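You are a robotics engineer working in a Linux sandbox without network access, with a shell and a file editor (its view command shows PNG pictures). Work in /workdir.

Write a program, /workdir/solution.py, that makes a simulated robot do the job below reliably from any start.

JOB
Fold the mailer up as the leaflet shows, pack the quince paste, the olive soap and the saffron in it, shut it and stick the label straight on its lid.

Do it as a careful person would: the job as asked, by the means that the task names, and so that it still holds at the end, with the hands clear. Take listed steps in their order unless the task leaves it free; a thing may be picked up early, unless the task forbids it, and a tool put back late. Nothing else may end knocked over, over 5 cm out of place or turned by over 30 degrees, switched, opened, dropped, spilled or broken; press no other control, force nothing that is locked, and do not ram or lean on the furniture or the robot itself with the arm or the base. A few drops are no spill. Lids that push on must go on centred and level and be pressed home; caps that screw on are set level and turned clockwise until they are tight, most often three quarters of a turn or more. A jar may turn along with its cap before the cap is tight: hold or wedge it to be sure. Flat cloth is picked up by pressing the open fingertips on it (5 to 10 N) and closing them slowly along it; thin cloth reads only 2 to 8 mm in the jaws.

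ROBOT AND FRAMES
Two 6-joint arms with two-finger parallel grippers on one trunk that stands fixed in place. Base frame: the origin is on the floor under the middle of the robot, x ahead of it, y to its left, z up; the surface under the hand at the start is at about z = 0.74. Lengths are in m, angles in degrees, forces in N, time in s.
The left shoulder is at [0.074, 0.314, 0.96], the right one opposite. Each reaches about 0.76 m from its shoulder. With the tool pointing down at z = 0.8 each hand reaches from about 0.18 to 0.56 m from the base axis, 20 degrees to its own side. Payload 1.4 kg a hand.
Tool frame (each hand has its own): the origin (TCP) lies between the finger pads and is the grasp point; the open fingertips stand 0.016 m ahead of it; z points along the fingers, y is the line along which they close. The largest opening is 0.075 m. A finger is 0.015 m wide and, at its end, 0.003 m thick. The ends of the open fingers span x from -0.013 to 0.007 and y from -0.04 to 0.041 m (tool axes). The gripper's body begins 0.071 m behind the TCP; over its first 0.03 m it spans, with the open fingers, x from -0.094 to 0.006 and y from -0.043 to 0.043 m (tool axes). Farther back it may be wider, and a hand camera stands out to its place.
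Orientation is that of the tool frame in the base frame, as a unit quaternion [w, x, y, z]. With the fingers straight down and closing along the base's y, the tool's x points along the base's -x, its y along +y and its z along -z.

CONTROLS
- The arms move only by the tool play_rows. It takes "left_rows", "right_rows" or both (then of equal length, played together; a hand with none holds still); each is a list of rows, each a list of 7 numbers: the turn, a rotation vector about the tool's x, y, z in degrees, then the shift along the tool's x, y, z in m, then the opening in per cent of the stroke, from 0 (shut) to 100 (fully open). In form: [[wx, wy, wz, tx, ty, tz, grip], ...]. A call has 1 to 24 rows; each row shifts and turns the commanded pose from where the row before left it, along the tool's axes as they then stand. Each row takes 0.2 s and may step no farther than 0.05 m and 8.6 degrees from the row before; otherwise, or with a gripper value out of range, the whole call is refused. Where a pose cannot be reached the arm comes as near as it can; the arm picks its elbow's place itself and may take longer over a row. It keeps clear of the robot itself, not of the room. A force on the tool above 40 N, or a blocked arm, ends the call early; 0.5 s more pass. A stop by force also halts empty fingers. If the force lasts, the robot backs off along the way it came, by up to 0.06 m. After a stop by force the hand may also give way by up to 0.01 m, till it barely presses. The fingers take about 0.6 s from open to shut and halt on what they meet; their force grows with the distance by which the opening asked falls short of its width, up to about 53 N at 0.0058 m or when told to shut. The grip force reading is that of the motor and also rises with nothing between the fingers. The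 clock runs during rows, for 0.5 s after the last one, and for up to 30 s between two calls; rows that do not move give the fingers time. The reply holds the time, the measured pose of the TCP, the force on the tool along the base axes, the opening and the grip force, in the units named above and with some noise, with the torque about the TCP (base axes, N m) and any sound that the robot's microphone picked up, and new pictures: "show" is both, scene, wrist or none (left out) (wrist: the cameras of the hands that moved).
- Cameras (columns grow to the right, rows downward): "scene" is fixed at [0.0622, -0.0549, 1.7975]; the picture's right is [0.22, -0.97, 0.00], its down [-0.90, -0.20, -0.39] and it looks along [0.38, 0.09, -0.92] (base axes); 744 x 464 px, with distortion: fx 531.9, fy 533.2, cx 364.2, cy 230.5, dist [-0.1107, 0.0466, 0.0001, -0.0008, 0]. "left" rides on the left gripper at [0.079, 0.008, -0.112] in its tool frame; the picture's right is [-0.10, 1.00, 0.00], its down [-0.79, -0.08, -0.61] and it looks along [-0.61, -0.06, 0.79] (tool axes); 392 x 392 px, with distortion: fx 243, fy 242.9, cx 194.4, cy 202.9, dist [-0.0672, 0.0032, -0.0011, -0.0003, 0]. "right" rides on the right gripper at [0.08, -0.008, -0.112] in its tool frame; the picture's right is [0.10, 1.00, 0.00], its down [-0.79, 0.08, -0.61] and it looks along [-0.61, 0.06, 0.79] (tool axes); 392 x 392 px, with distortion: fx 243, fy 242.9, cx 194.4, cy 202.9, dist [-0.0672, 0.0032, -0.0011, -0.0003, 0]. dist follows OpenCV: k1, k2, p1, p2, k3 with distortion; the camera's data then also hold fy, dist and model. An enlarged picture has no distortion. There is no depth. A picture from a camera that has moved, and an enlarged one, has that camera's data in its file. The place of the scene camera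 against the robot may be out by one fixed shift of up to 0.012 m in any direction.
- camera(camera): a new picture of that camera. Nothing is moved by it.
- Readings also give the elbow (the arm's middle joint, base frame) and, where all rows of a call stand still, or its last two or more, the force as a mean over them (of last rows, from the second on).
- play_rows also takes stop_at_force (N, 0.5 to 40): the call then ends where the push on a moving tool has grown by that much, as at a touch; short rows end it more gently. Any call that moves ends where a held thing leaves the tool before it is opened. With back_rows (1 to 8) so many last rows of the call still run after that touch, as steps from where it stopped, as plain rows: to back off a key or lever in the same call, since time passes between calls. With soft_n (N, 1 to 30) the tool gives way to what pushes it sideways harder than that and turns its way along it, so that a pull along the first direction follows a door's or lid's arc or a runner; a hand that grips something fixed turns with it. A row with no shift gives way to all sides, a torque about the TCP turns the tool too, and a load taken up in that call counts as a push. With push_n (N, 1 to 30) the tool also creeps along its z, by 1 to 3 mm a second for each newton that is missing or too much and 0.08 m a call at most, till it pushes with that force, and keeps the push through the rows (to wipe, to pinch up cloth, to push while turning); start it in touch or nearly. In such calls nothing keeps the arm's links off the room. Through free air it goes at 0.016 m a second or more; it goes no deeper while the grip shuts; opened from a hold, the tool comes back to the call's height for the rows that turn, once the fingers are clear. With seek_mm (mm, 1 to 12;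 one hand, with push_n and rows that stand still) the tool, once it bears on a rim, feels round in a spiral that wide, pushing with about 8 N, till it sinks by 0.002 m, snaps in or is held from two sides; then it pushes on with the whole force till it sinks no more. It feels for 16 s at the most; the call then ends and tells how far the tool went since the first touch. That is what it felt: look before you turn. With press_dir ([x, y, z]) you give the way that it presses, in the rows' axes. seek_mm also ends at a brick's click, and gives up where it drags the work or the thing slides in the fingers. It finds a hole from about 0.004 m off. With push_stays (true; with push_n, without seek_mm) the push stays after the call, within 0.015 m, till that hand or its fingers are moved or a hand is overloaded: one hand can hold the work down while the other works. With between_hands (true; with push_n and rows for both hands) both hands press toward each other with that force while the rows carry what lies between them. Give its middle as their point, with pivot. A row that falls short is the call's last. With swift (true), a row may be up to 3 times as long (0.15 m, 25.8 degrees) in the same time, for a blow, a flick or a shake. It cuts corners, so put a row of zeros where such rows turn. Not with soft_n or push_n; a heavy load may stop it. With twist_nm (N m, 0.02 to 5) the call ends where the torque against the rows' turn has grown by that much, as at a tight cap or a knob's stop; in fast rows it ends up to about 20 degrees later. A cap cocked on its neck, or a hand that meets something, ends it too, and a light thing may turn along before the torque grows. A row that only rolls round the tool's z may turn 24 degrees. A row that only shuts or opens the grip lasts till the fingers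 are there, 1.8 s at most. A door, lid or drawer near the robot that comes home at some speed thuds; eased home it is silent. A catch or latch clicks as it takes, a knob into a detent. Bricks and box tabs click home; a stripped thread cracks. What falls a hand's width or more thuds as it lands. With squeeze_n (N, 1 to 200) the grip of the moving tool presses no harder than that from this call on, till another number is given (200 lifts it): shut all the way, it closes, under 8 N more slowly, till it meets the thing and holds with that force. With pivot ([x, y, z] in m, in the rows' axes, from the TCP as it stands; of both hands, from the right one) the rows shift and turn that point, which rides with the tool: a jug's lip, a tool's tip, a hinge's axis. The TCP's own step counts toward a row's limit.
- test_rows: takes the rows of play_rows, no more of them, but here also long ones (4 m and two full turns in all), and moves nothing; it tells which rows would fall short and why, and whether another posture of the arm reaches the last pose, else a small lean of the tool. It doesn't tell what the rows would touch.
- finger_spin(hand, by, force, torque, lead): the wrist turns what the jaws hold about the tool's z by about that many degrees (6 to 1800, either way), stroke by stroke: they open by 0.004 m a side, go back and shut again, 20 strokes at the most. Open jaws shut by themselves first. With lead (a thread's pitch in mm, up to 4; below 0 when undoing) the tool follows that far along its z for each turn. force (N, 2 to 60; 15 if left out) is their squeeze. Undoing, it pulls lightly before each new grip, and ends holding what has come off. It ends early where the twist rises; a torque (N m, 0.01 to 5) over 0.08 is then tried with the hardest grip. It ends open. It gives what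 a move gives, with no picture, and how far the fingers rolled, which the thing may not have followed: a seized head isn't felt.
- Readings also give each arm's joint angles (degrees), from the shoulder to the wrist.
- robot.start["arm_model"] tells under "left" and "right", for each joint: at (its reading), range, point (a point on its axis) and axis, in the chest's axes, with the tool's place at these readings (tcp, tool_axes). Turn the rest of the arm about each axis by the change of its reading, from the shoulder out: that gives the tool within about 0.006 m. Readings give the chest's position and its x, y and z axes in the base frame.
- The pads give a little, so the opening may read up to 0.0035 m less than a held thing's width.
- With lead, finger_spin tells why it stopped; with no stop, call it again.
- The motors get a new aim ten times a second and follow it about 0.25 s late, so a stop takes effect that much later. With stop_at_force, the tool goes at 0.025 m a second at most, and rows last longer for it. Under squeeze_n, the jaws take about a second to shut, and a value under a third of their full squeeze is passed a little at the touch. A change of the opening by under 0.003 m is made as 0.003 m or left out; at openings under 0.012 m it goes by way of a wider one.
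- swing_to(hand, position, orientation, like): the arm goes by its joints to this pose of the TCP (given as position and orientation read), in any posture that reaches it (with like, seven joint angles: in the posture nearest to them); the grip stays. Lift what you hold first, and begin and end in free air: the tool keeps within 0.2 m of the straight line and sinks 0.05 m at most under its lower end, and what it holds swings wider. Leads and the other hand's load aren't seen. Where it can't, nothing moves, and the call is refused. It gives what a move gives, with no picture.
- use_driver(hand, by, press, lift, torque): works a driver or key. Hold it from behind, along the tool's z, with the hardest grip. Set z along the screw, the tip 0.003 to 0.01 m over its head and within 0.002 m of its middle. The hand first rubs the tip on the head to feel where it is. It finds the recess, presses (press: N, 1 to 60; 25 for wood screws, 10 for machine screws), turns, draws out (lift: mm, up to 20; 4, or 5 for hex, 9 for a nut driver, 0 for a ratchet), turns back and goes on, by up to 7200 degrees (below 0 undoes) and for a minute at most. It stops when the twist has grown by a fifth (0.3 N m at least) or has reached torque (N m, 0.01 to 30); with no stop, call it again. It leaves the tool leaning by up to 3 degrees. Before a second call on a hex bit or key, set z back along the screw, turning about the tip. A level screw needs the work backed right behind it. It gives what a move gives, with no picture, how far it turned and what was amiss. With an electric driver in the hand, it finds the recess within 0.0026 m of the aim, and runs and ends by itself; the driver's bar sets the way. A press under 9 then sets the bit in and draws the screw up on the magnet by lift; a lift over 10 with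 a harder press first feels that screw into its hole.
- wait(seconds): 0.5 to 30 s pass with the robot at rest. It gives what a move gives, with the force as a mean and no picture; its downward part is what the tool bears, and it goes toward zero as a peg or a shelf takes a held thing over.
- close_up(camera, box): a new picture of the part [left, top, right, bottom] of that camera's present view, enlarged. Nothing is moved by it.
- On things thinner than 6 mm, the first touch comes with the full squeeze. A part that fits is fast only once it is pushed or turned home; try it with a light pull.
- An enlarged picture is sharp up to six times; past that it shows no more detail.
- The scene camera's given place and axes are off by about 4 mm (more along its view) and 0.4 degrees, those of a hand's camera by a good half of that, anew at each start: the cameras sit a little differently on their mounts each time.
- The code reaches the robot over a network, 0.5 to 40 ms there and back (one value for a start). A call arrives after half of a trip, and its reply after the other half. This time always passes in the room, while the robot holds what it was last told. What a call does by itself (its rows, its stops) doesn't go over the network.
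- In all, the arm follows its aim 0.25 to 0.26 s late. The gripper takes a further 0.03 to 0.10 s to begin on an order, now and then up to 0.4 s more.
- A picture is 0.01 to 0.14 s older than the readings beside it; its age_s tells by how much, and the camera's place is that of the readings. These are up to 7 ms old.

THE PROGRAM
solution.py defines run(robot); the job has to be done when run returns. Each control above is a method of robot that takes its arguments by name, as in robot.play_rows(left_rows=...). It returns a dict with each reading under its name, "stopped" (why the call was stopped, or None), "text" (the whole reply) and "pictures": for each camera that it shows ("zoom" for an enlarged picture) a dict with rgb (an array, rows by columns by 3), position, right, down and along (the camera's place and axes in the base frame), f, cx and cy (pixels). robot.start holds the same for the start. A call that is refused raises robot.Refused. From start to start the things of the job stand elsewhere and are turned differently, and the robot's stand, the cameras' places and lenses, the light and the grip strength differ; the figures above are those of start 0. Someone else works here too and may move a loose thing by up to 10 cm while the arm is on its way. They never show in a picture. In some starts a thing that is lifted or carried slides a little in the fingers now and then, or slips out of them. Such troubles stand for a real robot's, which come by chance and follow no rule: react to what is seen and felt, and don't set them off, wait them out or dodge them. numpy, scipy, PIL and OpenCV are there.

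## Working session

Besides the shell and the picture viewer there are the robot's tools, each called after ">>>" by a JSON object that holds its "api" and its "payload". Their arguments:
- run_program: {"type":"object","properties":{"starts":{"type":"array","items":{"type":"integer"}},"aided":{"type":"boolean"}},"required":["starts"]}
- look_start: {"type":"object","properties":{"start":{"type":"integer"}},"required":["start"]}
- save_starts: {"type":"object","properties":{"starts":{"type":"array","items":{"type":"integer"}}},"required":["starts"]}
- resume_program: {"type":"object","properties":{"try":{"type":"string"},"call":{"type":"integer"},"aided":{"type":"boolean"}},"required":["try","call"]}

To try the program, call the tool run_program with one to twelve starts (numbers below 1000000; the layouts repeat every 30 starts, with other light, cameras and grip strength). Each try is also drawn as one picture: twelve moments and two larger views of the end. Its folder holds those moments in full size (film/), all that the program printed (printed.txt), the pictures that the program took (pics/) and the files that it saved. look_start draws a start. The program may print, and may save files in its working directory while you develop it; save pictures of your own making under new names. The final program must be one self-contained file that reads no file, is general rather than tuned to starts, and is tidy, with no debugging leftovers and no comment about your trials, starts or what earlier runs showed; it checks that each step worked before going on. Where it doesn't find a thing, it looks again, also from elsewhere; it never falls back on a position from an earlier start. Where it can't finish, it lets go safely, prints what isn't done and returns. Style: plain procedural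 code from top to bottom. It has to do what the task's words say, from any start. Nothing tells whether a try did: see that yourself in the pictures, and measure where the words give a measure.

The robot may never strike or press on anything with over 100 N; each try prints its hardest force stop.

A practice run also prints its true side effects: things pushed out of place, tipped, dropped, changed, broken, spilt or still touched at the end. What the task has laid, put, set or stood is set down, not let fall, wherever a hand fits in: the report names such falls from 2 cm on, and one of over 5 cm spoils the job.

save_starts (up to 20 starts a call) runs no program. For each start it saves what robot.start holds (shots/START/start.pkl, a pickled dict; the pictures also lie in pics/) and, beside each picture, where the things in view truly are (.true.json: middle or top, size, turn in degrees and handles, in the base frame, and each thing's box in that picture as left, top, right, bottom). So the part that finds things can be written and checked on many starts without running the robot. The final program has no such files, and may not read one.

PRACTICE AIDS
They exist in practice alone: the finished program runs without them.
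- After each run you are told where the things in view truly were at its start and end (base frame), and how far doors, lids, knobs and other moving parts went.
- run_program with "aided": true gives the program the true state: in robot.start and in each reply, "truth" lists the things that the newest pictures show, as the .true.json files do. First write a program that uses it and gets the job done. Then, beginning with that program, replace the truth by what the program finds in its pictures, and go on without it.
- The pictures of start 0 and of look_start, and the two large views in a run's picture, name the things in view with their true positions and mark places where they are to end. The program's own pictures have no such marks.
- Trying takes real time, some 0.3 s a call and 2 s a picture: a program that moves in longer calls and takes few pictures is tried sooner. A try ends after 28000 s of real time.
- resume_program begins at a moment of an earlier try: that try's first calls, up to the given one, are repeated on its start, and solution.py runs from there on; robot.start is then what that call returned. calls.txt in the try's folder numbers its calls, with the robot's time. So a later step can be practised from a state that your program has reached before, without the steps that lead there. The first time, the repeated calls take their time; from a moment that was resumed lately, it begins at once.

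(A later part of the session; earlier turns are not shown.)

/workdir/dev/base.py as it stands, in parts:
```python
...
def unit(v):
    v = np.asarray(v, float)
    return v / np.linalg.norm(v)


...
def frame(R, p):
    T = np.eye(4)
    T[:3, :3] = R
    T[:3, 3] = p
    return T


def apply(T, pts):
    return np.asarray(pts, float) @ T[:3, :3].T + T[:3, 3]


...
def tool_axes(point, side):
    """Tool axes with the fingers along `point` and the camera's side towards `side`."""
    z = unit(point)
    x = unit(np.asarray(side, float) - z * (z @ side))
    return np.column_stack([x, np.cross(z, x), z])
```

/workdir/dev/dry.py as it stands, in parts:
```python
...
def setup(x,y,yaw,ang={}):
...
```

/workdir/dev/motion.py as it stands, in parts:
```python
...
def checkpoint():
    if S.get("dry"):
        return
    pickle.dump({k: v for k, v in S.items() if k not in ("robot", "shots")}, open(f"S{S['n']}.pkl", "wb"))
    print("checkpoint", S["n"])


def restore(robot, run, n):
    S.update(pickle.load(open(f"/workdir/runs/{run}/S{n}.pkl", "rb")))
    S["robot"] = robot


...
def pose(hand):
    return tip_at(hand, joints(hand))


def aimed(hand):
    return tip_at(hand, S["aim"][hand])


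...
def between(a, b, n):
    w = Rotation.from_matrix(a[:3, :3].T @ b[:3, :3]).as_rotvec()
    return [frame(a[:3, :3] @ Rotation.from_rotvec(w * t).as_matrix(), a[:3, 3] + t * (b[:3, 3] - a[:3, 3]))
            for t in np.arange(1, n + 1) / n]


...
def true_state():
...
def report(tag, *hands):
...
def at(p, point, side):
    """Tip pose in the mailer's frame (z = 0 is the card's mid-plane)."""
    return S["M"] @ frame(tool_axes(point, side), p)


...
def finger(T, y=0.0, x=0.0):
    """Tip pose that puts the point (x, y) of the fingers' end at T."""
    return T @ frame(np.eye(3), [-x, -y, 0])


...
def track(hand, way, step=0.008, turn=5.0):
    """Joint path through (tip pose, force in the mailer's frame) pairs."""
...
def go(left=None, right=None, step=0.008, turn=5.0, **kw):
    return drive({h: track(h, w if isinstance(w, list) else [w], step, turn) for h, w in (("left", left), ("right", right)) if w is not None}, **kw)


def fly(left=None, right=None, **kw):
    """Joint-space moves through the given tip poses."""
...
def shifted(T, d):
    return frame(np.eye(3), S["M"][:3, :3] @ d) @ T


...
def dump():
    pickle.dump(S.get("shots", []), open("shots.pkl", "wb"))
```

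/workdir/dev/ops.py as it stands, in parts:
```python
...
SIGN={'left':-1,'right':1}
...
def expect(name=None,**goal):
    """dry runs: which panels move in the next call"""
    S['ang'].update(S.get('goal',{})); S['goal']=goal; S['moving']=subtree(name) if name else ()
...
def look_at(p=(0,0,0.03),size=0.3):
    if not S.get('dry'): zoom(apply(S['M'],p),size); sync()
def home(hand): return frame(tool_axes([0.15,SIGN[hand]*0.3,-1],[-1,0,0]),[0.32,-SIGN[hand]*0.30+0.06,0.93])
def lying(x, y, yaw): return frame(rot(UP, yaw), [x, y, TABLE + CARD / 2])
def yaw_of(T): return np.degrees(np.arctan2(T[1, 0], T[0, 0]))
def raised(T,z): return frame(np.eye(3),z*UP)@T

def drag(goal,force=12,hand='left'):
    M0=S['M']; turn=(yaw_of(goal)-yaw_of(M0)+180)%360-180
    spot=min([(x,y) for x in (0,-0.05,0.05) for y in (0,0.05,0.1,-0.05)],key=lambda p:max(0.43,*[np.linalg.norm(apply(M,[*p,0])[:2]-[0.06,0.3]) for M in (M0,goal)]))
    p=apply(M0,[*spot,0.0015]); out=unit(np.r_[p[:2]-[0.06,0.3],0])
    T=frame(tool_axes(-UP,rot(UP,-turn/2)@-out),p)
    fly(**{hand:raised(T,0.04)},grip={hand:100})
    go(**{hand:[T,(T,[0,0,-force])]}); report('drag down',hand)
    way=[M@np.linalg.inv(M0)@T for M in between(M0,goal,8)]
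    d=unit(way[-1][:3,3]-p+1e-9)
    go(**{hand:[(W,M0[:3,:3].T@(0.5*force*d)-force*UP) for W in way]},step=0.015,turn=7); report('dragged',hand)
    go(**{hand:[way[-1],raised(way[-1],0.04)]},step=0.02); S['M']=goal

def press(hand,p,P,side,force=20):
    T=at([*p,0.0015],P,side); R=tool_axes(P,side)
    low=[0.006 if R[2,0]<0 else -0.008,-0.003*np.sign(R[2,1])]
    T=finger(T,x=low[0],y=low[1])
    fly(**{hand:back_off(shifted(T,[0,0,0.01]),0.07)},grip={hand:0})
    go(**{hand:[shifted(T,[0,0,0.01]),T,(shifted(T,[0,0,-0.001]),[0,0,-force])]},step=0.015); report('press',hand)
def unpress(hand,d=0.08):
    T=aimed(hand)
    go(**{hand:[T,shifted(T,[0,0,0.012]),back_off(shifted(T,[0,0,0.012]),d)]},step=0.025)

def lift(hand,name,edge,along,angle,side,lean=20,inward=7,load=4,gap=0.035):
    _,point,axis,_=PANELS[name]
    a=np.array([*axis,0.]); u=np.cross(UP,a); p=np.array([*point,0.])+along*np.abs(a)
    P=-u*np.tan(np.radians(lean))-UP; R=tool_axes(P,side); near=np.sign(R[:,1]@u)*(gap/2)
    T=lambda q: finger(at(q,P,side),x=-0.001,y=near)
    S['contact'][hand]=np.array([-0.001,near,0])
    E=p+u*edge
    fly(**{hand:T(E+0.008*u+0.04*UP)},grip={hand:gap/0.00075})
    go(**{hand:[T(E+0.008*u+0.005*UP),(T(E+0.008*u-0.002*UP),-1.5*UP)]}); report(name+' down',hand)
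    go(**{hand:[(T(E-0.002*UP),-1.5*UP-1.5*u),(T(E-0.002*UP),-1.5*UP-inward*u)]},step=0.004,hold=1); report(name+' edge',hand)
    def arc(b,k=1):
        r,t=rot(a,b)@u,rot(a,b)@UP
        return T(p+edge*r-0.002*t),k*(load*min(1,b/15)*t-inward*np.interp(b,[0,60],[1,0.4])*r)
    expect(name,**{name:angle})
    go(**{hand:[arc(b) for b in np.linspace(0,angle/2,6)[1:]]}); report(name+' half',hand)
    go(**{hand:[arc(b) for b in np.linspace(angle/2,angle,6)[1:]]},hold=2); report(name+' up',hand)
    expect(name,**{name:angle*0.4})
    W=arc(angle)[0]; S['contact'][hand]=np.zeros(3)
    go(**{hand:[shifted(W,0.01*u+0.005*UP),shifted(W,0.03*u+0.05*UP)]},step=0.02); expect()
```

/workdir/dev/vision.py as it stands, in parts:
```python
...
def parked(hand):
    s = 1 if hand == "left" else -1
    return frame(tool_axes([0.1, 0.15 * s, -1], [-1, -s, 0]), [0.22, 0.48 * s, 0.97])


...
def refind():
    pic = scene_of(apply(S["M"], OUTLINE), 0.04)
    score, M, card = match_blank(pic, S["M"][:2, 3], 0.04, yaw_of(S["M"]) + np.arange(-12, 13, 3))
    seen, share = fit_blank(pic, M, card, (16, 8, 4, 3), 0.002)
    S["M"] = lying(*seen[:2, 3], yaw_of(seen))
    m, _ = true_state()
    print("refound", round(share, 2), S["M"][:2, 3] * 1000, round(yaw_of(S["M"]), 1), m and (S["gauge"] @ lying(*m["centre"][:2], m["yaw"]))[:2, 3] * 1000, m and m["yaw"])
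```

>>> {"api": "run_program", "payload": {"starts": [10], "aided": true}}

```text
start 10: the program crashed; ended at 110 s after 51 calls; force stops 0; side effects: parcel is still touched; picture: runs/026_start10/film.png
truly, at the start (base frame, m): mailer middle [0.517, 0.128, 0.741], turned 13.0 degrees; quince paste middle [0.433, 0.536, 0.749], turned 103.0 degrees; mailer inside top [0.516, 0.132, 0.743], turned 13.0 degrees; olive soap middle [0.586, 0.528, 0.749], turned -175.0 degrees; saffron middle [0.407, -0.254, 0.748], turned -112.0 degrees; label middle [0.505, -0.18, 0.815], turned -90.0 degrees; mailer left inner wall middle [0.325, 0.085, 0.741], turned to 0.0 degrees (shut 90.0, open 0.0); mailer left wall top middle [0.359, 0.092, 0.741], turned to 0.0 degrees (shut 90.0, open 0.0); mailer left lid wing middle [0.376, 0.272, 0.741], turned to 0.0 degrees (shut 90.0, open 0.0); mailer left front ear middle [0.425, 0.02, 0.741], turned to -0.0 degrees (shut 90.0, open 0.0); mailer left back ear middle [0.387, 0.186, 0.741], turned to 0.0 degrees (shut 90.0, open 0.0); mailer left outer wall middle [0.394, 0.1, 0.741], turned to -0.0 degrees (shut 90.0, open 0.0); mailer lid middle [0.479, 0.295, 0.741], turned to -0.0 degrees (shut 90.0, open 0.0); mailer tuck flap middle [0.462, 0.374, 0.741], turned to -0.0 degrees (shut 90.0, open 0.0); mailer back wall middle [0.498, 0.212, 0.741], turned to -0.0 degrees (shut 90.0, open 0.0); mailer front wall middle [0.536, 0.044, 0.741], turned to 0.0 degrees (shut 90.0, open 0.0)
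truly, at the end (base frame, m): mailer middle [0.435, 0.064, 0.741], turned 12.0 degrees; quince paste middle [0.433, 0.536, 0.749], turned 103.0 degrees; mailer inside top [0.434, 0.068, 0.743], turned 12.0 degrees; olive soap middle [0.586, 0.528, 0.749], turned -175.0 degrees; saffron middle [0.407, -0.254, 0.748], turned -112.0 degrees; label middle [0.505, -0.18, 0.815], turned -90.0 degrees; mailer front wall middle [0.453, -0.02, 0.742], turned to 0.3 degrees (shut 90.0, open 0.0); mailer back wall middle [0.416, 0.149, 0.742], turned to 0.0 degrees (shut 90.0, open 0.0); mailer right front ear middle [0.564, 0.005, 0.742], turned to 0.0 degrees (shut 90.0, open 0.0); mailer right outer wall middle [0.558, 0.091, 0.742], turned to 0.0 degrees (shut 90.0, open 0.0); mailer left outer wall middle [0.312, 0.037, 0.741], turned to 0.0 degrees (shut 90.0, open 0.0); mailer right back ear middle [0.528, 0.172, 0.742], turned to 0.0 degrees (shut 90.0, open 0.0); mailer left back ear middle [0.305, 0.123, 0.742], turned to 0.0 degrees (shut 90.0, open 0.0); mailer left front ear middle [0.342, -0.043, 0.742], turned to 0.0 degrees (shut 90.0, open 0.0); mailer lid middle [0.398, 0.232, 0.741], turned to -0.0 degrees (shut 90.0, open 0.0); mailer right wall top middle [0.593, 0.099, 0.742], turned to 0.0 degrees (shut 90.0, open 0.0)
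truly, parts that move: mailer left inner wall turns from 90 (shut) to 0 (open) degrees: 0 at the start, 0 to 0 on the way, 0 at the end; mailer left wall top turns from 90 (shut) to 0 (open) degrees: 0 at the start, 0 to 0 on the way, 0 at the end; mailer left lid wing turns from 90 (shut) to 0 (open) degrees: 0 at the start, 0 to 0 on the way, 0 at the end; mailer left front ear turns from 90 (shut) to 0 (open) degrees: -0 at the start, -0 to -0 on the way, 0 at the end; mailer left back ear turns from 90 (shut) to 0 (open) degrees: 0 at the start, 0 to 0 on the way, 0 at the end; mailer left outer wall turns from 90 (shut) to 0 (open) degrees: -0 at the start, -0 to -0 on the way, 0 at the end; mailer lid turns from 90 (shut) to 0 (open) degrees: -0 at the start, -0 to -0 on the way, -0 at the end; mailer tuck flap turns from 90 (shut) to 0 (open) degrees: -0 at the start, -0 to -0 on the way, 0 at the end
M 0.94 0.95 [528.8 125.1 741.5] 12.8 seen z 752.8
0.98 0.92 0.96 left [1.1 1.3 1. ] [ 0.3 -1.8  0.5 -4.2 -0.7  3.4] [-2.   3.1 -0.1] [-0.3  0.  -0. ] [ 0.1  0.6 -3.9]
0.94 0.94 0.93 right [1.3 0.8 1.1] [-0.5 -2.4  2.2 -2.1 -0.2 -1.1] [11.7  5.2 -0.6] [ 0.  -0.2 -0. ] [-0.6  0.2  1.5]
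checkpoint 17
19 drag down |l p[-50, 100, 6] e[0, 0, 5] F[3, 0, 18] |M [517, 128, 742] 13 t0 
20 dragged |l p[-161, 53, 5] e[1, 1, 3] F[8, 0, 13] |M [435, 64, 742] 12 t0 
refound 0.91 [447.3  61.7] 12.4 [446.6  61.4] 12.0
0.93 0.99 0.94 0.9 0.97 left [1.6 1.3 0.6 0.8 1.3 1.7 1.2 0.8] [ 0.3 -1.2  0.5 -4.8 -0.7  3.3] [-4.2  3.5  3. ] [-0.3  0.  -0. ] [ 0.1  0.4 -3.6]
0.96 0.96 0.95 0.97 0.98 right [1.4 2.2 1.7 1.9 1.  0.8 0.6 0.6] [-0.4 -1.2  1.3 -2.3 -0.2 -1. ] [10.3  1.8  2.5] [ 0.1 -0.3 -0. ] [-0.5  0.3  1.1]
checkpoint 45
47 press |l p[1, 10, 6] e[-4, 2, 4] F[-1, 3, 25] |M [435, 64, 741] 12 t0 
49 front down |r p[27, -109, 5] e[-2, 1, 1] F[4, 0, 8] |M [435, 64, 741] 12 t0 
50 front edge |r p[28, -100, 7] e[-1, 1, 3] F[-2, -8, 0] |M [435, 64, 741] 12 t0 
51 front half |r p[23, -57, 45] e[-6, 34, 4] F[-9, -2, 0] |M [435, 64, 741] 12 t0 
Traceback (most recent call last):
  File "solution.py", line 13, in run
    lift('right','front',0.0643,0.03,70,[-1,0,0])
    ~~~~^^^^^^^^^^^^^^^^^^^^^^^^^^^^^^^^^^^^^^^^^
  File "/workdir/dev/ops.py", line 56, in lift
    go(**{hand:[arc(b) for b in np.linspace(angle/2,angle,6)[1:]]},hold=2); report(name+' up',hand)
    ~~^^^^^^^^^^^^^^^^^^^^^^^^^^^^^^^^^^^^^^^^^^^^^^^^^^^^^^^^^^^^^^^^^^^^
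  File "/workdir/dev/motion.py", line 232, in go
    return drive({h: track(h, w if isinstance(w, list) else [w], step, turn) for h, w in (("left", left), ("right", right)) if w is not None}, **kw)
                     ~~~~~^^^^^^^^^^^^^^^^^^^^^^^^^^^^^^^^^^^^^^^^^^^^^^^^^^
  File "/workdir/dev/motion.py", line 191, in track
    raise ValueError(("UNREACHABLE", hand, round(miss, 4), q.round()))
ValueError: ('UNREACHABLE', 'right', np.float64(0.0001), array([27., 77., 21., 77., 71., 15.]))
```

```bash
cd /workdir; python3 - <<'E'
s=open('dev/ops.py').read()
a=s.index('def drag('); b=s.index('def press(')
s=s[:a]+'''def lowest(R): return np.array([0.006 if R[2,0]<0 else -0.008,-0.003*np.sign(R[2,1]),0])
def drag(goal,force=8):
    M0=S['M']; turn=(yaw_of(goal)-yaw_of(M0)+180)%360-180
    places=[M0]+between(M0,goal,8); way={}; down={}
    for h in HANDS:
        spot=M0[:3,:3].T@rot(UP,-turn/2+12)@[0,-0.095*SIGN[h],0.0015]
        pts=np.array([apply(M,spot) for M in places]); out=pts[:,:2]-[0.06,-0.3*SIGN[h]]
        lean=max(0.1,3*(np.linalg.norm(out,axis=1).max()-0.44))
        R=tool_axes(lean*np.r_[unit(out.mean(0)),0]+[0,0.1*SIGN[h],-1],[-1,0,0])
        T=[frame(R,p-R@lowest(R)) for p in pts]; down[h]=T[0]
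        way[h]=[(b,M0[:3,:3].T@(0.55*force*unit(b[:3,3]-a[:3,3]+1e-9))-force*UP) for a,b in zip(T,T[1:])]
    fly(**{h:raised(down[h],0.04) for h in HANDS},grip={h:0 for h in HANDS})
    go(**{h:[down[h],(down[h],[0,0,-force])] for h in HANDS}); report('drag down',*HANDS)
    go(**way,step=0.012,hold=2); report('dragged',*HANDS)
    go(**{h:[aimed(h),raised(aimed(h),0.04)] for h in HANDS},step=0.02); S['M']=goal

'''+s[b:]
s=s.replace("lean=20,inward=7,load=4,gap=0.035):","lean=20,inward=7,load=4,gap=0.035,down=5):")
s=s.replace("(T(E+0.008*u-0.002*UP),-1.5*UP)]","(T(E+0.008*u-0.002*UP),-0.6*down*UP)]").replace("[(T(E-0.002*UP),-1.5*UP-1.5*u),(T(E-0.002*UP),-1.5*UP-inward*u)]","[(T(E-0.002*UP),-0.6*down*UP-3*u),(T(E-0.002*UP),-down*UP-inward*u)]")
open('dev/ops.py','w').write(s)
E
cat > /tmp/d1.py <<'E'
import sys; sys.path.insert(0,'/workdir/dev')
from dry import *
from ops import *
for a,b in (((0.447,0.06,12),(0.40,0.02,0)),((0.52,0.16,-90),(0.45,0.1,-30)),((0.31,0.0,-90),(0.40,0.1,-30)),((0.41,0.1,-30),(0.40,0.1,-90))):
    setup(*a); drag(lying(*b))
E
python3 /tmp/d1.py
cat > solution.py <<'E'
import sys,time
sys.path.insert(0,'/workdir/dev')
from ops import *
from vision import *
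def run(robot):
    restore(robot,'026_start10',45)
    try:
        drag(lying(0.40,0.02,0)); fly(left=parked('left'),right=parked('right')); refind(); checkpoint()
        press('left',(0,0.01),[0.15,-0.5,-0.85],[-1,0,0])
        for lean,inward in ((20,8),(8,8),(8,12),(0,10)):
            lift('right','front',0.0643,0.03,50,[-1,0,0],lean=lean,inward=inward); look_at(); report('rest')
            if S['ang']['front']>8: break
    finally: dump()
E
```

```text
-- drag down
-- dragged
-- drag down
-- dragged
   [10 rows] r.stick/plate:14 r.cam/plate:-4
   [8 rows] r.stick/plate:14 r.cam/plate:-9
-- drag down
   [26 rows] r.cam/plate:-1
-- dragged
-- drag down
-- dragged
```

>>> {"api": "resume_program", "payload": {"try": "026_start10", "call": 45, "aided": true}}

```text
start 10: the program ran to its end; ended at 156 s after 36 calls; force stops 0; side effects: parcel is still touched; picture: runs/027_start10/film.png
truly, at the start (base frame, m): mailer middle [0.517, 0.128, 0.741], turned 13.0 degrees; quince paste middle [0.433, 0.536, 0.749], turned 103.0 degrees; mailer inside top [0.516, 0.132, 0.743], turned 13.0 degrees; olive soap middle [0.586, 0.528, 0.749], turned -175.0 degrees; saffron middle [0.407, -0.254, 0.748], turned -112.0 degrees; label middle [0.505, -0.18, 0.815], turned -90.0 degrees; mailer left inner wall middle [0.325, 0.085, 0.741], turned to 0.0 degrees (shut 90.0, open 0.0); mailer left wall top middle [0.359, 0.092, 0.741], turned to 0.0 degrees (shut 90.0, open 0.0); mailer left lid wing middle [0.376, 0.272, 0.741], turned to 0.0 degrees (shut 90.0, open 0.0); mailer left front ear middle [0.425, 0.02, 0.741], turned to -0.0 degrees (shut 90.0, open 0.0); mailer left back ear middle [0.387, 0.186, 0.741], turned to 0.0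 degrees (shut 90.0, open 0.0); mailer left outer wall middle [0.394, 0.1, 0.741], turned to -0.0 degrees (shut 90.0, open 0.0); mailer lid middle [0.479, 0.295, 0.741], turned to -0.0 degrees (shut 90.0, open 0.0); mailer tuck flap middle [0.462, 0.374, 0.741], turned to -0.0 degrees (shut 90.0, open 0.0); mailer back wall middle [0.498, 0.212, 0.741], turned to -0.0 degrees (shut 90.0, open 0.0); mailer front wall middle [0.536, 0.044, 0.741], turned to 0.0 degrees (shut 90.0, open 0.0)
truly, at the end (base frame, m): mailer middle [0.402, 0.032, 0.741], turned 7.0 degrees; quince paste middle [0.433, 0.536, 0.749], turned 103.0 degrees; mailer inside top [0.401, 0.036, 0.743], turned 7.0 degrees; olive soap middle [0.586, 0.528, 0.749], turned -175.0 degrees; saffron middle [0.407, -0.254, 0.748], turned -112.0 degrees; label middle [0.505, -0.18, 0.815], turned -90.0 degrees; mailer back wall middle [0.391, 0.118, 0.741], turned to 0.0 degrees (shut 90.0, open 0.0); mailer front wall middle [0.412, -0.054, 0.743], turned to 2.8 degrees (shut 90.0, open 0.0); mailer right outer wall middle [0.527, 0.047, 0.742], turned to 0.0 degrees (shut 90.0, open 0.0); mailer left outer wall middle [0.277, 0.017, 0.742], turned to 0.0 degrees (shut 90.0, open 0.0); mailer right back ear middle [0.504, 0.13, 0.742], turned to 0.0 degrees (shut 90.0, open 0.0); mailer left back ear middle [0.278, 0.103, 0.742], turned to 0.0 degrees (shut 90.0, open 0.0); mailer right front ear middle [0.525, -0.039, 0.743], turned to 0.0 degrees (shut 90.0, open 0.0); mailer lid middle [0.381, 0.202, 0.741], turned to -0.0 degrees (shut 90.0, open 0.0); mailer left front ear middle [0.299, -0.066, 0.743], turned to 0.0 degrees (shut 90.0, open 0.0); mailer right wall top middle [0.562, 0.052, 0.742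], turned to -0.0 degrees (shut 90.0, open 0.0)
truly, parts that move: mailer left inner wall turns from 90 (shut) to 0 (open) degrees: 0 at the start, 0 to 0 on the way, 0 at the end; mailer left wall top turns from 90 (shut) to 0 (open) degrees: 0 at the start, 0 to 0 on the way, -0 at the end; mailer left lid wing turns from 90 (shut) to 0 (open) degrees: 0 at the start, 0 to 0 on the way, 0 at the end; mailer left front ear turns from 90 (shut) to 0 (open) degrees: -0 at the start, -0 to -0 on the way, 0 at the end; mailer left back ear turns from 90 (shut) to 0 (open) degrees: 0 at the start, 0 to 0 on the way, 0 at the end; mailer left outer wall turns from 90 (shut) to 0 (open) degrees: -0 at the start, -0 to -0 on the way, 0 at the end; mailer lid turns from 90 (shut) to 0 (open) degrees: -0 at the start, -0 to -0 on the way, -0 at the end; mailer tuck flap turns from 90 (shut) to 0 (open) degrees: -0 at the start, -0 to -0 on the way, 0 at the end
47 drag down |l p[-6, 89, 4] e[-1, -1, 1] F[0, 0, 12] |r p[14, -93, 4] e[-2, 0, 1] F[1, 1, 8] |M [435, 64, 741] 12 t0 
48 dragged |l p[-43, 58, 4] e[-4, -1, 1] F[5, 1, 6] |r p[-64, -127, 5] e[-4, -4, 2] F[5, 3, 6] |M [402, 32, 741] 7 t0 
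refound 0.89 [414.51539712  29.1616152 ] 7.0 [413.43778664  29.50875816] 7.0
checkpoint 51
53 press |l p[0, 11, 3] e[-6, 3, 0] F[-1, 2, 26] |M [402, 32, 741] 7 t0 
55 front down |r p[37, -105, 22] e[8, 5, 18] F[-8, 0, 11] |M [402, 32, 741] 7 t0 
56 front edge |r p[31, -68, 11] e[3, 33, 7] F[-3, -2, 3] |M [402, 32, 741] 7 t0 
57 front half |r p[30, -58, 47] e[1, 39, 16] F[4, -1, -3] |M [402, 32, 741] 7 t0 
58 front up |r p[29, -52, 64] e[0, 29, 10] F[0, -1, -2] |M [402, 32, 741] 7 t0 
60 rest |M [402, 32, 741] 7 t0 
62 front down |r p[31, -107, 2] e[2, 2, 2] F[1, 0, 7] |M [402, 32, 741] 7 t0 
63 front edge |r p[30, -100, 3] e[2, 1, 2] F[-3, -9, 8] |M [402, 32, 741] 7 t0 
64 front half |r p[30, -56, 41] e[1, 40, 14] F[-5, -2, -1] |M [402, 32, 741] 7 t0 
65 front up |r p[31, -46, 58] e[2, 34, 8] F[-3, -1, 1] |M [402, 32, 741] 7 t0 
67 rest |M [402, 32, 741] 7 t0 
69 front down |r p[32, -109, 2] e[3, 0, 2] F[-7, -1, 6] |M [402, 32, 741] 7 t0 
70 front edge |r p[32, -100, 3] e[3, 1, 2] F[-3, -14, 8] |M [402, 32, 741] 7 t0 
71 front half |r p[23, -53, 31] e[-6, 43, 4] F[2, 2, -3] |M [402, 32, 741] 7 t0 
72 front up |r p[30, -40, 55] e[1, 40, 5] F[-4, -2, 0] |M [402, 32, 741] 7 t0 
74 rest |M [402, 32, 741] 7 t0 
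76 front down |r p[29, -109, 3] e[0, 0, 5] F[2, 0, 9] |M [402, 32, 741] 7 t0 
77 front edge |r p[30, -100, 2] e[1, 1, 4] F[-3, -14, 8] |M [402, 32, 741] 7 t0 
78 front half |r p[32, -45, 37] e[3, 50, 12] F[-1, 0, -1] |M [402, 32, 741] 7 t0 front:3
79 front up |r p[32, -41, 50] e[3, 39, 2] F[-4, -2, 0] |M [402, 32, 741] 7 t0 front:3
81 rest |M [402, 32, 741] 7 t0 front:3
```

```bash
cd /workdir; cat > solution.py <<'E'
import sys,time
sys.path.insert(0,'/workdir/dev')
from ops import *
from vision import *
def rep(tag):
    T=pose('right'); p=apply(np.linalg.inv(S['M'])@T,S['contact']['right'])*1000; _,ang=true_state(); b=np.radians(ang.get('front',np.nan))
    print(tag,'tip',p[1:].round(1),'edge',np.round([-54-64.3*np.cos(b),64.3*np.sin(b)],1),'F',(S['M'][:3,:3].T@S['reply']['right_ft_force']).round(),round(np.degrees(b),1))
def run(robot):
    restore(robot,'027_start10',51); np.set_printoptions(precision=1,suppress=True)
    try:
        press('left',(-0.03,0.0),[0.15,-0.5,-0.85],[-1,0,0])
        hand='right'; u=np.array([0,-1.,0]); a=np.array([-1.,0,0]); p=np.array([-0.04,-0.054,0]); edge=0.0643; gap=0.035
        for lean,inward in ((0,10),(-5,10),(15,10)):
            gap=0.035 if lean>0 else 0.035
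            P=-u*np.tan(np.radians(lean))-UP; R=tool_axes(P,[-1,0,0]); near=np.sign(R[:,1]@u)*(gap/2)
            if lean<5: gap=0.0; near=-np.sign(R[:,1]@u)*0.003
            T=lambda q: finger(at(q,P,[-1,0,0]),x=-0.001,y=near)
            S['contact'][hand]=np.array([-0.001,near,0]); E=p+u*edge
            fly(right=T(E+0.008*u+0.04*UP),grip={hand:gap/0.00075})
            go(right=[T(E+0.008*u+0.005*UP),(T(E+0.008*u-0.002*UP),-3*UP)]); rep(f'{lean} down')
            go(right=[(T(E-0.002*UP),-3*UP-3*u),(T(E-0.002*UP),-5*UP-inward*u)],hold=1); rep('edge')
            for b,f in ((0,-1),(2,1),(4,2),(6,2.5),(6,2.5),(9,3),(12,3.5),(16,4)):
                r,t=rot(a,b)@u,rot(a,b)@UP
                go(right=[(T(p+edge*r-0.002*t),f*t-inward*r)],hold=1); rep(f'  {b} {f}')
                if apply(np.linalg.inv(S['M'])@pose(hand),S['contact'][hand])[1]>-0.1: break
            go(right=raised(aimed(hand),0.04),step=0.02)
    finally: dump()
E
```

```text
(no output)
```

>>> {"api": "resume_program", "payload": {"try": "027_start10", "call": 51, "aided": true}}

```text
start 10: the program ran to its end; ended at 137 s after 17 calls; force stops 1, the hardest at 40 N; side effects: parcel is still touched; picture: runs/028_start10/film.png
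truly, at the start (base frame, m): mailer middle [0.517, 0.128, 0.741], turned 13.0 degrees; quince paste middle [0.433, 0.536, 0.749], turned 103.0 degrees; mailer inside top [0.516, 0.132, 0.743], turned 13.0 degrees; olive soap middle [0.586, 0.528, 0.749], turned -175.0 degrees; saffron middle [0.407, -0.254, 0.748], turned -112.0 degrees; label middle [0.505, -0.18, 0.815], turned -90.0 degrees; mailer left inner wall middle [0.325, 0.085, 0.741], turned to 0.0 degrees (shut 90.0, open 0.0); mailer left wall top middle [0.359, 0.092, 0.741], turned to 0.0 degrees (shut 90.0, open 0.0); mailer left lid wing middle [0.376, 0.272, 0.741], turned to 0.0 degrees (shut 90.0, open 0.0); mailer left front ear middle [0.425, 0.02, 0.741], turned to -0.0 degrees (shut 90.0, open 0.0); mailer left back ear middle [0.387, 0.186, 0.741], turned to 0.0 degrees (shut 90.0, open 0.0); mailer left outer wall middle [0.394, 0.1, 0.741], turned to -0.0 degrees (shut 90.0, open 0.0); mailer lid middle [0.479, 0.295, 0.741], turned to -0.0 degrees (shut 90.0, open 0.0); mailer tuck flap middle [0.462, 0.374, 0.741], turned to -0.0 degrees (shut 90.0, open 0.0); mailer back wall middle [0.498, 0.212, 0.741], turned to -0.0 degrees (shut 90.0, open 0.0); mailer front wall middle [0.536, 0.044, 0.741], turned to 0.0 degrees (shut 90.0, open 0.0)
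truly, at the end (base frame, m): mailer middle [0.401, 0.077, 0.741], turned 3.0 degrees; quince paste middle [0.433, 0.536, 0.749], turned 103.0 degrees; mailer inside top [0.401, 0.081, 0.743], turned 3.0 degrees; olive soap middle [0.586, 0.528, 0.749], turned -175.0 degrees; saffron middle [0.407, -0.254, 0.748], turned -112.0 degrees; label middle [0.505, -0.18, 0.815], turned -90.0 degrees; mailer front wall middle [0.405, -0.01, 0.741], turned to 0.0 degrees (shut 90.0, open 0.0); mailer left front ear middle [0.291, -0.013, 0.742], turned to 0.0 degrees (shut 90.0, open 0.0); mailer left outer wall middle [0.275, 0.071, 0.742], turned to 0.0 degrees (shut 90.0, open 0.0); mailer back wall middle [0.397, 0.163, 0.742], turned to 0.0 degrees (shut 90.0, open 0.0); mailer left wall top middle [0.239, 0.069, 0.741], turned to -0.1 degrees (shut 90.0, open 0.0); mailer right front ear middle [0.518, -0.003, 0.742], turned to 0.0 degrees (shut 90.0, open 0.0); mailer left back ear middle [0.283, 0.157, 0.742], turned to 0.0 degrees (shut 90.0, open 0.0); mailer right outer wall middle [0.527, 0.082, 0.742], turned to 0.0 degrees (shut 90.0, open 0.0); mailer left inner wall middle [0.204, 0.068, 0.741], turned to -0.1 degrees (shut 90.0, open 0.0); mailer right back ear middle [0.511, 0.167, 0.742], turned to 0.0 degrees (shut 90.0, open 0.0)
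truly, parts that move: mailer left inner wall turns from 90 (shut) to 0 (open) degrees: 0 at the start, -0.1 to 0 on the way, -0.1 at the end; mailer left wall top turns from 90 (shut) to 0 (open) degrees: 0 at the start, -0.1 to 0 on the way, -0.1 at the end; mailer left lid wing turns from 90 (shut) to 0 (open) degrees: 0 at the start, 0 to 0 on the way, 0 at the end; mailer left front ear turns from 90 (shut) to 0 (open) degrees: -0 at the start, -0 to -0 on the way, 0 at the end; mailer left back ear turns from 90 (shut) to 0 (open) degrees: 0 at the start, 0 to 0 on the way, 0 at the end; mailer left outer wall turns from 90 (shut) to 0 (open) degrees: -0 at the start, -0 to -0 on the way, 0 at the end; mailer lid turns from 90 (shut) to 0 (open) degrees: -0 at the start, -0 to -0 on the way, 0 at the end; mailer tuck flap turns from 90 (shut) to 0 (open) degrees: -0 at the start, -0 to -0 on the way, 0 at the end
53 press |l p[-29, 2, 2] e[-5, 4, -1] F[0, 1, 26] |M [402, 32, 741] 7 t0 
call 55 stopped: stopped in row 6 (right hand): the force on the tool passed its limit at 40 N (the readings are from after the stop); the commanded pose is now the measured one
0 down tip [-125.4    0.2] edge [-118.3    0. ] F [0. 0. 1.] 0.0
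edge tip [-105.2    0.3] edge [-118.3    0. ] F [-0. -9.  6.] 0.0
  0 -1 tip [-69.2   4.4] edge [-118.3    0.6] F [-0. -1. -1.] 0.5
-5 down tip [-127.     0.1] edge [-118.3    0.6] F [ 0. -1.  9.] 0.5
edge tip [-86.9   0.5] edge [-118.3    0.6] F [-2. -5.  7.] 0.5
  0 -1 tip [-74.9   1.9] edge [-118.3    0.3] F [-2. -3. -1.] 0.3
15 down tip [-128.9    0.4] edge [-118.3    0.3] F [-2. -1. 11.] 0.3
edge tip [-71.9   2.2] edge [-118.3   -0. ] F [-3. -2.  2.] -0.0
  0 -1 tip [-67.4   7.8] edge [-118.3    0. ] F [-0. -1. -2.] 0.0
```

```bash
cd /workdir; python3 - <<'E'
s=open('solution.py').read()
s=s.replace("go(right=[T(E+0.008*u+0.005*UP),(T(E+0.008*u-0.002*UP),-3*UP)])","go(right=[T(E+0.008*u+0.005*UP),T(E+0.008*u+0.001*UP),T(E+0.008*u-0.002*UP),(T(E+0.008*u-0.002*UP),-1*UP),(T(E+0.008*u-0.002*UP),-3*UP)])")
s=s.replace("((0,10),(-5,10),(15,10))","((5,8),(15,8),(30,8),(0,8))").replace("lean<5","lean<3").replace("press('left',(-0.03,0.0)","press('left',(-0.04,0.0)")
s=s.replace("            go(right=raised(aimed(hand),0.04),step=0.02)","            go(right=raised(aimed(hand),0.04),step=0.02); look_at(size=0.4)")
open('solution.py','w').write(s)
E
```

```text
(no output)
```

>>> {"api": "resume_program", "payload": {"try": "027_start10", "call": 51, "aided": true}}

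```text
start 10: the program ran to its end; ended at 170 s after 52 calls; force stops 0; side effects: parcel is still touched; picture: runs/029_start10/film.png
truly, at the start (base frame, m): mailer middle [0.517, 0.128, 0.741], turned 13.0 degrees; quince paste middle [0.433, 0.536, 0.749], turned 103.0 degrees; mailer inside top [0.516, 0.132, 0.743], turned 13.0 degrees; olive soap middle [0.586, 0.528, 0.749], turned -175.0 degrees; saffron middle [0.407, -0.254, 0.748], turned -112.0 degrees; label middle [0.505, -0.18, 0.815], turned -90.0 degrees; mailer left inner wall middle [0.325, 0.085, 0.741], turned to 0.0 degrees (shut 90.0, open 0.0); mailer left wall top middle [0.359, 0.092, 0.741], turned to 0.0 degrees (shut 90.0, open 0.0); mailer left lid wing middle [0.376, 0.272, 0.741], turned to 0.0 degrees (shut 90.0, open 0.0); mailer left front ear middle [0.425, 0.02, 0.741], turned to -0.0 degrees (shut 90.0, open 0.0); mailer left back ear middle [0.387, 0.186, 0.741], turned to 0.0 degrees (shut 90.0, open 0.0); mailer left outer wall middle [0.394, 0.1, 0.741], turned to -0.0 degrees (shut 90.0, open 0.0); mailer lid middle [0.479, 0.295, 0.741], turned to -0.0 degrees (shut 90.0, open 0.0); mailer tuck flap middle [0.462, 0.374, 0.741], turned to -0.0 degrees (shut 90.0, open 0.0); mailer back wall middle [0.498, 0.212, 0.741], turned to -0.0 degrees (shut 90.0, open 0.0); mailer front wall middle [0.536, 0.044, 0.741], turned to 0.0 degrees (shut 90.0, open 0.0)
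truly, at the end (base frame, m): mailer middle [0.402, 0.032, 0.741], turned 7.0 degrees; quince paste middle [0.433, 0.536, 0.749], turned 103.0 degrees; mailer inside top [0.401, 0.036, 0.743], turned 7.0 degrees; olive soap middle [0.586, 0.528, 0.749], turned -175.0 degrees; saffron middle [0.407, -0.254, 0.748], turned -112.0 degrees; label middle [0.505, -0.18, 0.815], turned -90.0 degrees; mailer back wall middle [0.391, 0.118, 0.741], turned to 0.0 degrees (shut 90.0, open 0.0); mailer left outer wall middle [0.277, 0.017, 0.742], turned to 0.0 degrees (shut 90.0, open 0.0); mailer front wall middle [0.412, -0.054, 0.742], turned to 0.0 degrees (shut 90.0, open 0.0); mailer left front ear middle [0.299, -0.066, 0.742], turned to 0.0 degrees (shut 90.0, open 0.0); mailer left back ear middle [0.278, 0.103, 0.742], turned to 0.0 degrees (shut 90.0, open 0.0); mailer left wall top middle [0.241, 0.013, 0.742], turned to -0.0 degrees (shut 90.0, open 0.0); mailer left inner wall middle [0.206, 0.009, 0.742], turned to 0.0 degrees (shut 90.0, open 0.0); mailer right outer wall middle [0.527, 0.047, 0.741], turned to 0.0 degrees (shut 90.0, open 0.0); mailer lid middle [0.381, 0.202, 0.741], turned to -0.0 degrees (shut 90.0, open 0.0); mailer right back ear middle [0.504, 0.13, 0.742], turned to 0.0 degrees (shut 90.0, open 0.0)
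truly, parts that move: mailer left inner wall turns from 90 (shut) to 0 (open) degrees: 0 at the start, 0 to 0 on the way, 0 at the end; mailer left wall top turns from 90 (shut) to 0 (open) degrees: 0 at the start, 0 to 0 on the way, -0 at the end; mailer left lid wing turns from 90 (shut) to 0 (open) degrees: 0 at the start, 0 to 0 on the way, 0 at the end; mailer left front ear turns from 90 (shut) to 0 (open) degrees: -0 at the start, -0 to -0 on the way, 0 at the end; mailer left back ear turns from 90 (shut) to 0 (open) degrees: 0 at the start, 0 to 0 on the way, 0 at the end; mailer left outer wall turns from 90 (shut) to 0 (open) degrees: -0 at the start, -0 to -0 on the way, 0 at the end; mailer lid turns from 90 (shut) to 0 (open) degrees: -0 at the start, -0 to -0 on the way, -0 at the end; mailer tuck flap turns from 90 (shut) to 0 (open) degrees: -0 at the start, -0 to -0 on the way, 0 at the end
e [-118.3   -0. ] F [ -3. -11.   7.] -0.0
  0 -1 tip [-116.9    0.9] edge [-118.3    0.1] F [-3. -9. -2.] 0.1
  2 1 tip [-117.3    0.7] edge [-118.3    0.2] F [ 0. -9. -3.] 0.2
  4 2 tip [-117.4    3.5] edge [-118.2    3.1] F [-1. -9. -3.] 2.8
  6 2.5 tip [-117.3    5.8] edge [-118.1    5.4] F [ 0. -9. -3.] 4.8
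  6 2.5 tip [-117.5    5.9] edge [-118.1    5.5] F [ 0. -9. -3.] 4.9
  9 3 tip [-117.    9.] edge [-117.7    8.7] F [ 2. -9. -3.] 7.8
  12 3.5 tip [-116.1   13.3] edge [-117.1   12.5] F [ 1. -9. -3.] 11.2
  16 4 tip [-116.    16.2] edge [-116.4   15.4] F [ 1. -9. -3.] 13.9
15 down tip [-128.5   -0.1] edge [-118.3    0.1] F [-2.  0.  6.] 0.1
edge tip [-117.1    0.5] edge [-118.3    0. ] F [ -4. -10.   6.] 0.0
  0 -1 tip [-117.5    1.1] edge [-118.3    0.1] F [ 2. -8. -4.] 0.1
  2 1 tip [-117.7    1.2] edge [-118.3    0.8] F [ 0. -8. -3.] 0.7
  4 2 tip [-117.7    4.5] edge [-118.2    3.9] F [ 1. -9. -5.] 3.5
  6 2.5 tip [-117.9    7.1] edge [-117.9    6.8] F [ 1. -9. -3.] 6.1
  6 2.5 tip [-117.9    7.1] edge [-117.9    6.9] F [  0. -10.  -4.] 6.2
  9 3 tip [-117.4    9.7] edge [-117.6    9.7] F [ 1. -8. -4.] 8.7
  12 3.5 tip [-117.1   12.6] edge [-117.1   12.4] F [ 0. -9. -4.] 11.1
  16 4 tip [-116.3   16.4] edge [-116.2   16.3] F [-0. -9. -4.] 14.7
30 down tip [-125.6    0.7] edge [-118.3    0.1] F [-0.  1.  7.] 0.1
edge tip [-116.2    0.7] edge [-118.3    0.1] F [-2. -9.  7.] 0.1
  0 -1 tip [-116.9    0.4] edge [-118.3    0.2] F [-1. -9. -1.] 0.2
  2 1 tip [-117.2    2.2] edge [-118.3    2.1] F [-2. -9. -1.] 1.9
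  4 2 tip [-117.     5.3] edge [-118.1    4.8] F [ 0. -9. -3.] 4.3
  6 2.5 tip [-117.1    7.8] edge [-117.9    7.5] F [ 0. -9. -4.] 6.7
  6 2.5 tip [-117.1    7.8] edge [-117.9    7.5] F [ 1. -8. -3.] 6.7
  9 3 tip [-82.   26.7] edge [-118.3    0. ] F [ 1.  0. -1.] 0.0
0 down tip [-126.6    0.3] edge [-118.3    0. ] F [3. 0. 7.] 0.0
edge tip [-117.5    0.4] edge [-118.3   -0. ] F [ -1. -11.   8.] -0.0
  0 -1 tip [-117.9    0.4] edge [-118.3    0. ] F [ 1. -8. -1.] 0.0
  2 1 tip [-117.8    1.6] edge [-118.3    1.5] F [-0. -8. -2.] 1.3
  4 2 tip [-117.3    4.2] edge [-118.2    3.9] F [ 0. -9. -3.] 3.5
  6 2.5 tip [-117.3    7. ] edge [-118.     6.4] F [  1. -10.  -3.] 5.7
  6 2.5 tip [-117.3    7. ] edge [-118.     6.5] F [ -0. -10.  -3.] 5.8
  9 3 tip [-116.9    9. ] edge [-117.7    8.8] F [ 0. -9. -2.] 7.9
  12 3.5 tip [-116.3   12.6] edge [-117.2   11.8] F [-1. -9. -3.] 10.6
  16 4 tip [-68.1  30.7] edge [-118.3    0. ] F [ 0. -0. -1.] 0.0
```

```bash
cd /workdir
python3 - <<'E'
s=open('dev/ops.py').read()
a=s.index('def lift(')
s=s[:a]+'''def touch(T,force):
    return [raised(T,0.006),raised(T,0.002),raised(T,-0.001),(raised(T,-0.001),-UP),(raised(T,-0.001),-force*UP)]
def lift(hand,name,edge,along,angle,side,lean=8,inward=10,load=3.5,gap=0.04,follow=0.0,stages=4):
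    _,point,axis,_=PANELS[name]
    a=np.array([*axis,0.]); u=np.cross(UP,a); p=np.array([*point,0.])+along*np.abs(a)
    P=-u*np.tan(np.radians(lean))-UP; R=tool_axes(P,side); near=np.sign(R[:,1]@u)*(gap/2)
    T=lambda q,b=0: finger(S['M']@frame(rot(a,b*follow)@R,q),x=-0.001,y=near)
    S['contact'][hand]=np.array([-0.001,near,0])
    E=p+u*edge
    fly(**{hand:T(E+0.008*u+0.04*UP)},grip={hand:gap/0.00075})
    go(**{hand:touch(T(E+0.008*u),3)}); report(name+' down',hand)
    go(**{hand:[(T(E-0.001*UP),-3*UP-2*u),(T(E-0.001*UP),-5*UP-inward*u)]+[(T(E-0.001*UP),f*UP-inward*u) for f in (-5,-3.5,-2,-1,0)]},step=0.004); report(name+' edge',hand)
    def arc(b):
        r,t=rot(a,b)@u,rot(a,b)@UP
        return T(p+edge*r,b),load*np.interp(b/angle,[0,0.1,0.5],[0,0.5,1])*t-inward*r
    expect(name,**{name:angle})
    for k in range(stages):
        go(**{hand:[arc(b) for b in np.linspace(k,k+1,7)[1:]*angle/stages]}); report(f'{name} {(k+1)*angle/stages:.0f}',hand)
    expect(name,**{name:angle*0.4})
    W=arc(angle)[0]; S['contact'][hand]=np.zeros(3)
    go(**{hand:[shifted(W,0.01*u+0.005*UP),shifted(W,0.03*u+0.05*UP)]},step=0.02); expect()
'''
open('dev/ops.py','w').write(s)
E
cat > solution.py <<'E'
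import sys,time
sys.path.insert(0,'/workdir/dev')
from ops import *
from vision import *
def run(robot):
    restore(robot,'027_start10',51); np.set_printoptions(precision=1,suppress=True)
    try:
        press('left',(-0.04,0.0),[0.15,-0.5,-0.85],[-1,0,0])
        for follow in (0,0.5):
            lift('right','front',0.0643,-0.04,44,[-1,0,0],follow=follow); look_at(); report('rest')
            if S['ang']['front']>12: break
        unpress('left'); fly(left=home('left'))
        press('right',(-0.02,-0.01),[0.25,0.45,-0.85],[-1,0,0],12); look_at((0,0.2,0),0.4)
        lift('left','back',0.2286,-0.02,36,[-1,0,0],inward=4,load=1.2); look_at((0,0.2,0),0.4); report('rest'); checkpoint()
    finally: dump()
E
```

```text
(no output)
```

>>> {"api": "resume_program", "payload": {"try": "027_start10", "call": 51, "aided": true}}

```text
start 10: the program ran to its end; ended at 170 s after 34 calls; force stops 0; side effects: parcel is still touched; picture: runs/030_start10/film.png
truly, at the start (base frame, m): mailer middle [0.517, 0.128, 0.741], turned 13.0 degrees; quince paste middle [0.433, 0.536, 0.749], turned 103.0 degrees; mailer inside top [0.516, 0.132, 0.743], turned 13.0 degrees; olive soap middle [0.586, 0.528, 0.749], turned -175.0 degrees; saffron middle [0.407, -0.254, 0.748], turned -112.0 degrees; label middle [0.505, -0.18, 0.815], turned -90.0 degrees; mailer left inner wall middle [0.325, 0.085, 0.741], turned to 0.0 degrees (shut 90.0, open 0.0); mailer left wall top middle [0.359, 0.092, 0.741], turned to 0.0 degrees (shut 90.0, open 0.0); mailer left lid wing middle [0.376, 0.272, 0.741], turned to 0.0 degrees (shut 90.0, open 0.0); mailer left front ear middle [0.425, 0.02, 0.741], turned to -0.0 degrees (shut 90.0, open 0.0);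 mailer left back ear middle [0.387, 0.186, 0.741], turned to 0.0 degrees (shut 90.0, open 0.0); mailer left outer wall middle [0.394, 0.1, 0.741], turned to -0.0 degrees (shut 90.0, open 0.0); mailer lid middle [0.479, 0.295, 0.741], turned to -0.0 degrees (shut 90.0, open 0.0); mailer tuck flap middle [0.462, 0.374, 0.741], turned to -0.0 degrees (shut 90.0, open 0.0); mailer back wall middle [0.498, 0.212, 0.741], turned to -0.0 degrees (shut 90.0, open 0.0); mailer front wall middle [0.536, 0.044, 0.741], turned to 0.0 degrees (shut 90.0, open 0.0)
truly, at the end (base frame, m): mailer middle [0.402, 0.031, 0.741], turned 7.0 degrees; quince paste middle [0.433, 0.536, 0.749], turned 103.0 degrees; mailer inside top [0.401, 0.035, 0.743], turned 7.0 degrees; olive soap middle [0.586, 0.528, 0.749], turned -175.0 degrees; saffron middle [0.407, -0.254, 0.748], turned -112.0 degrees; label middle [0.505, -0.18, 0.815], turned -90.0 degrees; mailer front wall middle [0.412, -0.053, 0.75], turned to 15.4 degrees (shut 90.0, open 0.0); mailer left outer wall middle [0.277, 0.016, 0.742], turned to 0.0 degrees (shut 90.0, open 0.0); mailer back wall middle [0.391, 0.117, 0.741], turned to -0.0 degrees (shut 90.0, open 0.0); mailer left front ear middle [0.299, -0.066, 0.75], turned to 0.0 degrees (shut 90.0, open 0.0); mailer left back ear middle [0.279, 0.102, 0.742], turned to 0.0 degrees (shut 90.0, open 0.0); mailer left wall top middle [0.241, 0.012, 0.742], turned to -0.0 degrees (shut 90.0, open 0.0); mailer right outer wall middle [0.527, 0.046, 0.742], turned to 0.0 degrees (shut 90.0, open 0.0); mailer right front ear middle [0.525, -0.038, 0.75], turned to 0.0 degrees (shut 90.0, open 0.0); mailer right back ear middle [0.505, 0.13, 0.742], turned to 0.0 degrees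 (shut 90.0, open 0.0); mailer left inner wall middle [0.206, 0.008, 0.742], turned to 0.0 degrees (shut 90.0, open 0.0)
truly, parts that move: mailer left inner wall turns from 90 (shut) to 0 (open) degrees: 0 at the start, 0 to 0 on the way, 0 at the end; mailer left wall top turns from 90 (shut) to 0 (open) degrees: 0 at the start, 0 to 0 on the way, -0 at the end; mailer left lid wing turns from 90 (shut) to 0 (open) degrees: 0 at the start, 0 to 0 on the way, 0 at the end; mailer left front ear turns from 90 (shut) to 0 (open) degrees: -0 at the start, -0 to -0 on the way, 0 at the end; mailer left back ear turns from 90 (shut) to 0 (open) degrees: 0 at the start, 0 to 0 on the way, 0 at the end; mailer left outer wall turns from 90 (shut) to 0 (open) degrees: -0 at the start, -0 to -0 on the way, 0 at the end; mailer lid turns from 90 (shut) to 0 (open) degrees: -0 at the start, -0 to 10.3 on the way, 0.3 at the end; mailer tuck flap turns from 90 (shut) to 0 (open) degrees: -0 at the start, -0 to 3.8 on the way, 0.2 at the end
53 press |l p[-40, 2, 2] e[-6, 4, -1] F[-2, 2, 25] |M [402, 32, 741] 7 t0 
55 front down |r p[-42, -106, 3] e[-1, 1, 1] F[0, 0, 7] |M [402, 32, 741] 7 t0 
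56 front edge |r p[-41, -97, 4] e[0, 1, 2] F[2, -11, -3] |M [402, 32, 741] 7 t0 
57 front 11 |r p[-41, -97, 13] e[0, 0, -2] F[0, -10, -4] |M [402, 32, 741] 7 t0 front:9
58 front 22 |r p[-41, -96, 22] e[0, -2, -5] F[0, -11, -5] |M [402, 32, 741] 7 t0 front:17
59 front 33 |r p[-38, -37, 48] e[3, 51, 10] F[1, 0, -2] |M [402, 32, 741] 7 t0 front:3
60 front 44 |r p[-34, -30, 55] e[7, 51, 8] F[-2, -3, 1] |M [402, 32, 741] 7 t0 front:3
62 rest |M [402, 32, 741] 7 t0 front:3
64 front down |r p[-42, -106, 3] e[-1, 0, 1] F[0, 0, 6] |M [402, 32, 741] 7 t0 front:3
65 front edge |r p[-41, -97, 4] e[0, 1, 3] F[3, -9, -2] |M [402, 32, 741] 7 t0 front:4
66 front 11 |r p[-42, -97, 14] e[-1, 0, 1] F[-7, -13, 1] |M [402, 32, 741] 7 t0 front:15
67 front 22 |r p[-41, -95, 20] e[0, -1, -3] F[-2, -13, 0] |M [402, 32, 741] 7 t0 front:21
68 front 33 |r p[-41, -89, 30] e[0, -1, -2] F[-4, -14, 3] |M [402, 32, 741] 7 t0 front:32
69 front 44 |r p[-41, -84, 36] e[0, -4, -4] F[-3, -14, 4] |M [402, 32, 741] 7 t0 front:40
71 rest |M [402, 32, 741] 7 t0 front:15
75 press |r p[-16, -9, 7] e[-2, -1, 3] F[-1, -1, 17] |M [402, 31, 741] 7 t0 front:15
78 back down |l p[-22, 270, 4] e[-1, 0, 2] F[1, 1, 7] |M [402, 31, 741] 7 t0 front:15
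79 back edge |l p[-22, 264, 3] e[-1, 1, 1] F[-1, 5, -2] |M [402, 31, 741] 7 t0 front:15
80 back 9 |l p[-23, 261, 39] e[-2, 1, 0] F[-3, 4, -2] |M [402, 31, 741] 7 t0 back:5 front:15 lid:5
81 back 18 |l p[-23, 252, 74] e[-2, 0, 0] F[-1, 4, -3] |M [402, 31, 741] 7 t0 back:10 front:15 lid:10 tuck:4
82 back 27 |l p[-19, 223, 108] e[2, -15, 2] F[0, 0, -2] |M [402, 31, 741] 7 t0 front:15
83 back 36 |l p[-19, 203, 138] e[2, -16, 1] F[0, 1, -3] |M [402, 31, 741] 7 t0 front:15
85 rest |M [402, 31, 741] 7 t0 front:15
checkpoint 85
```

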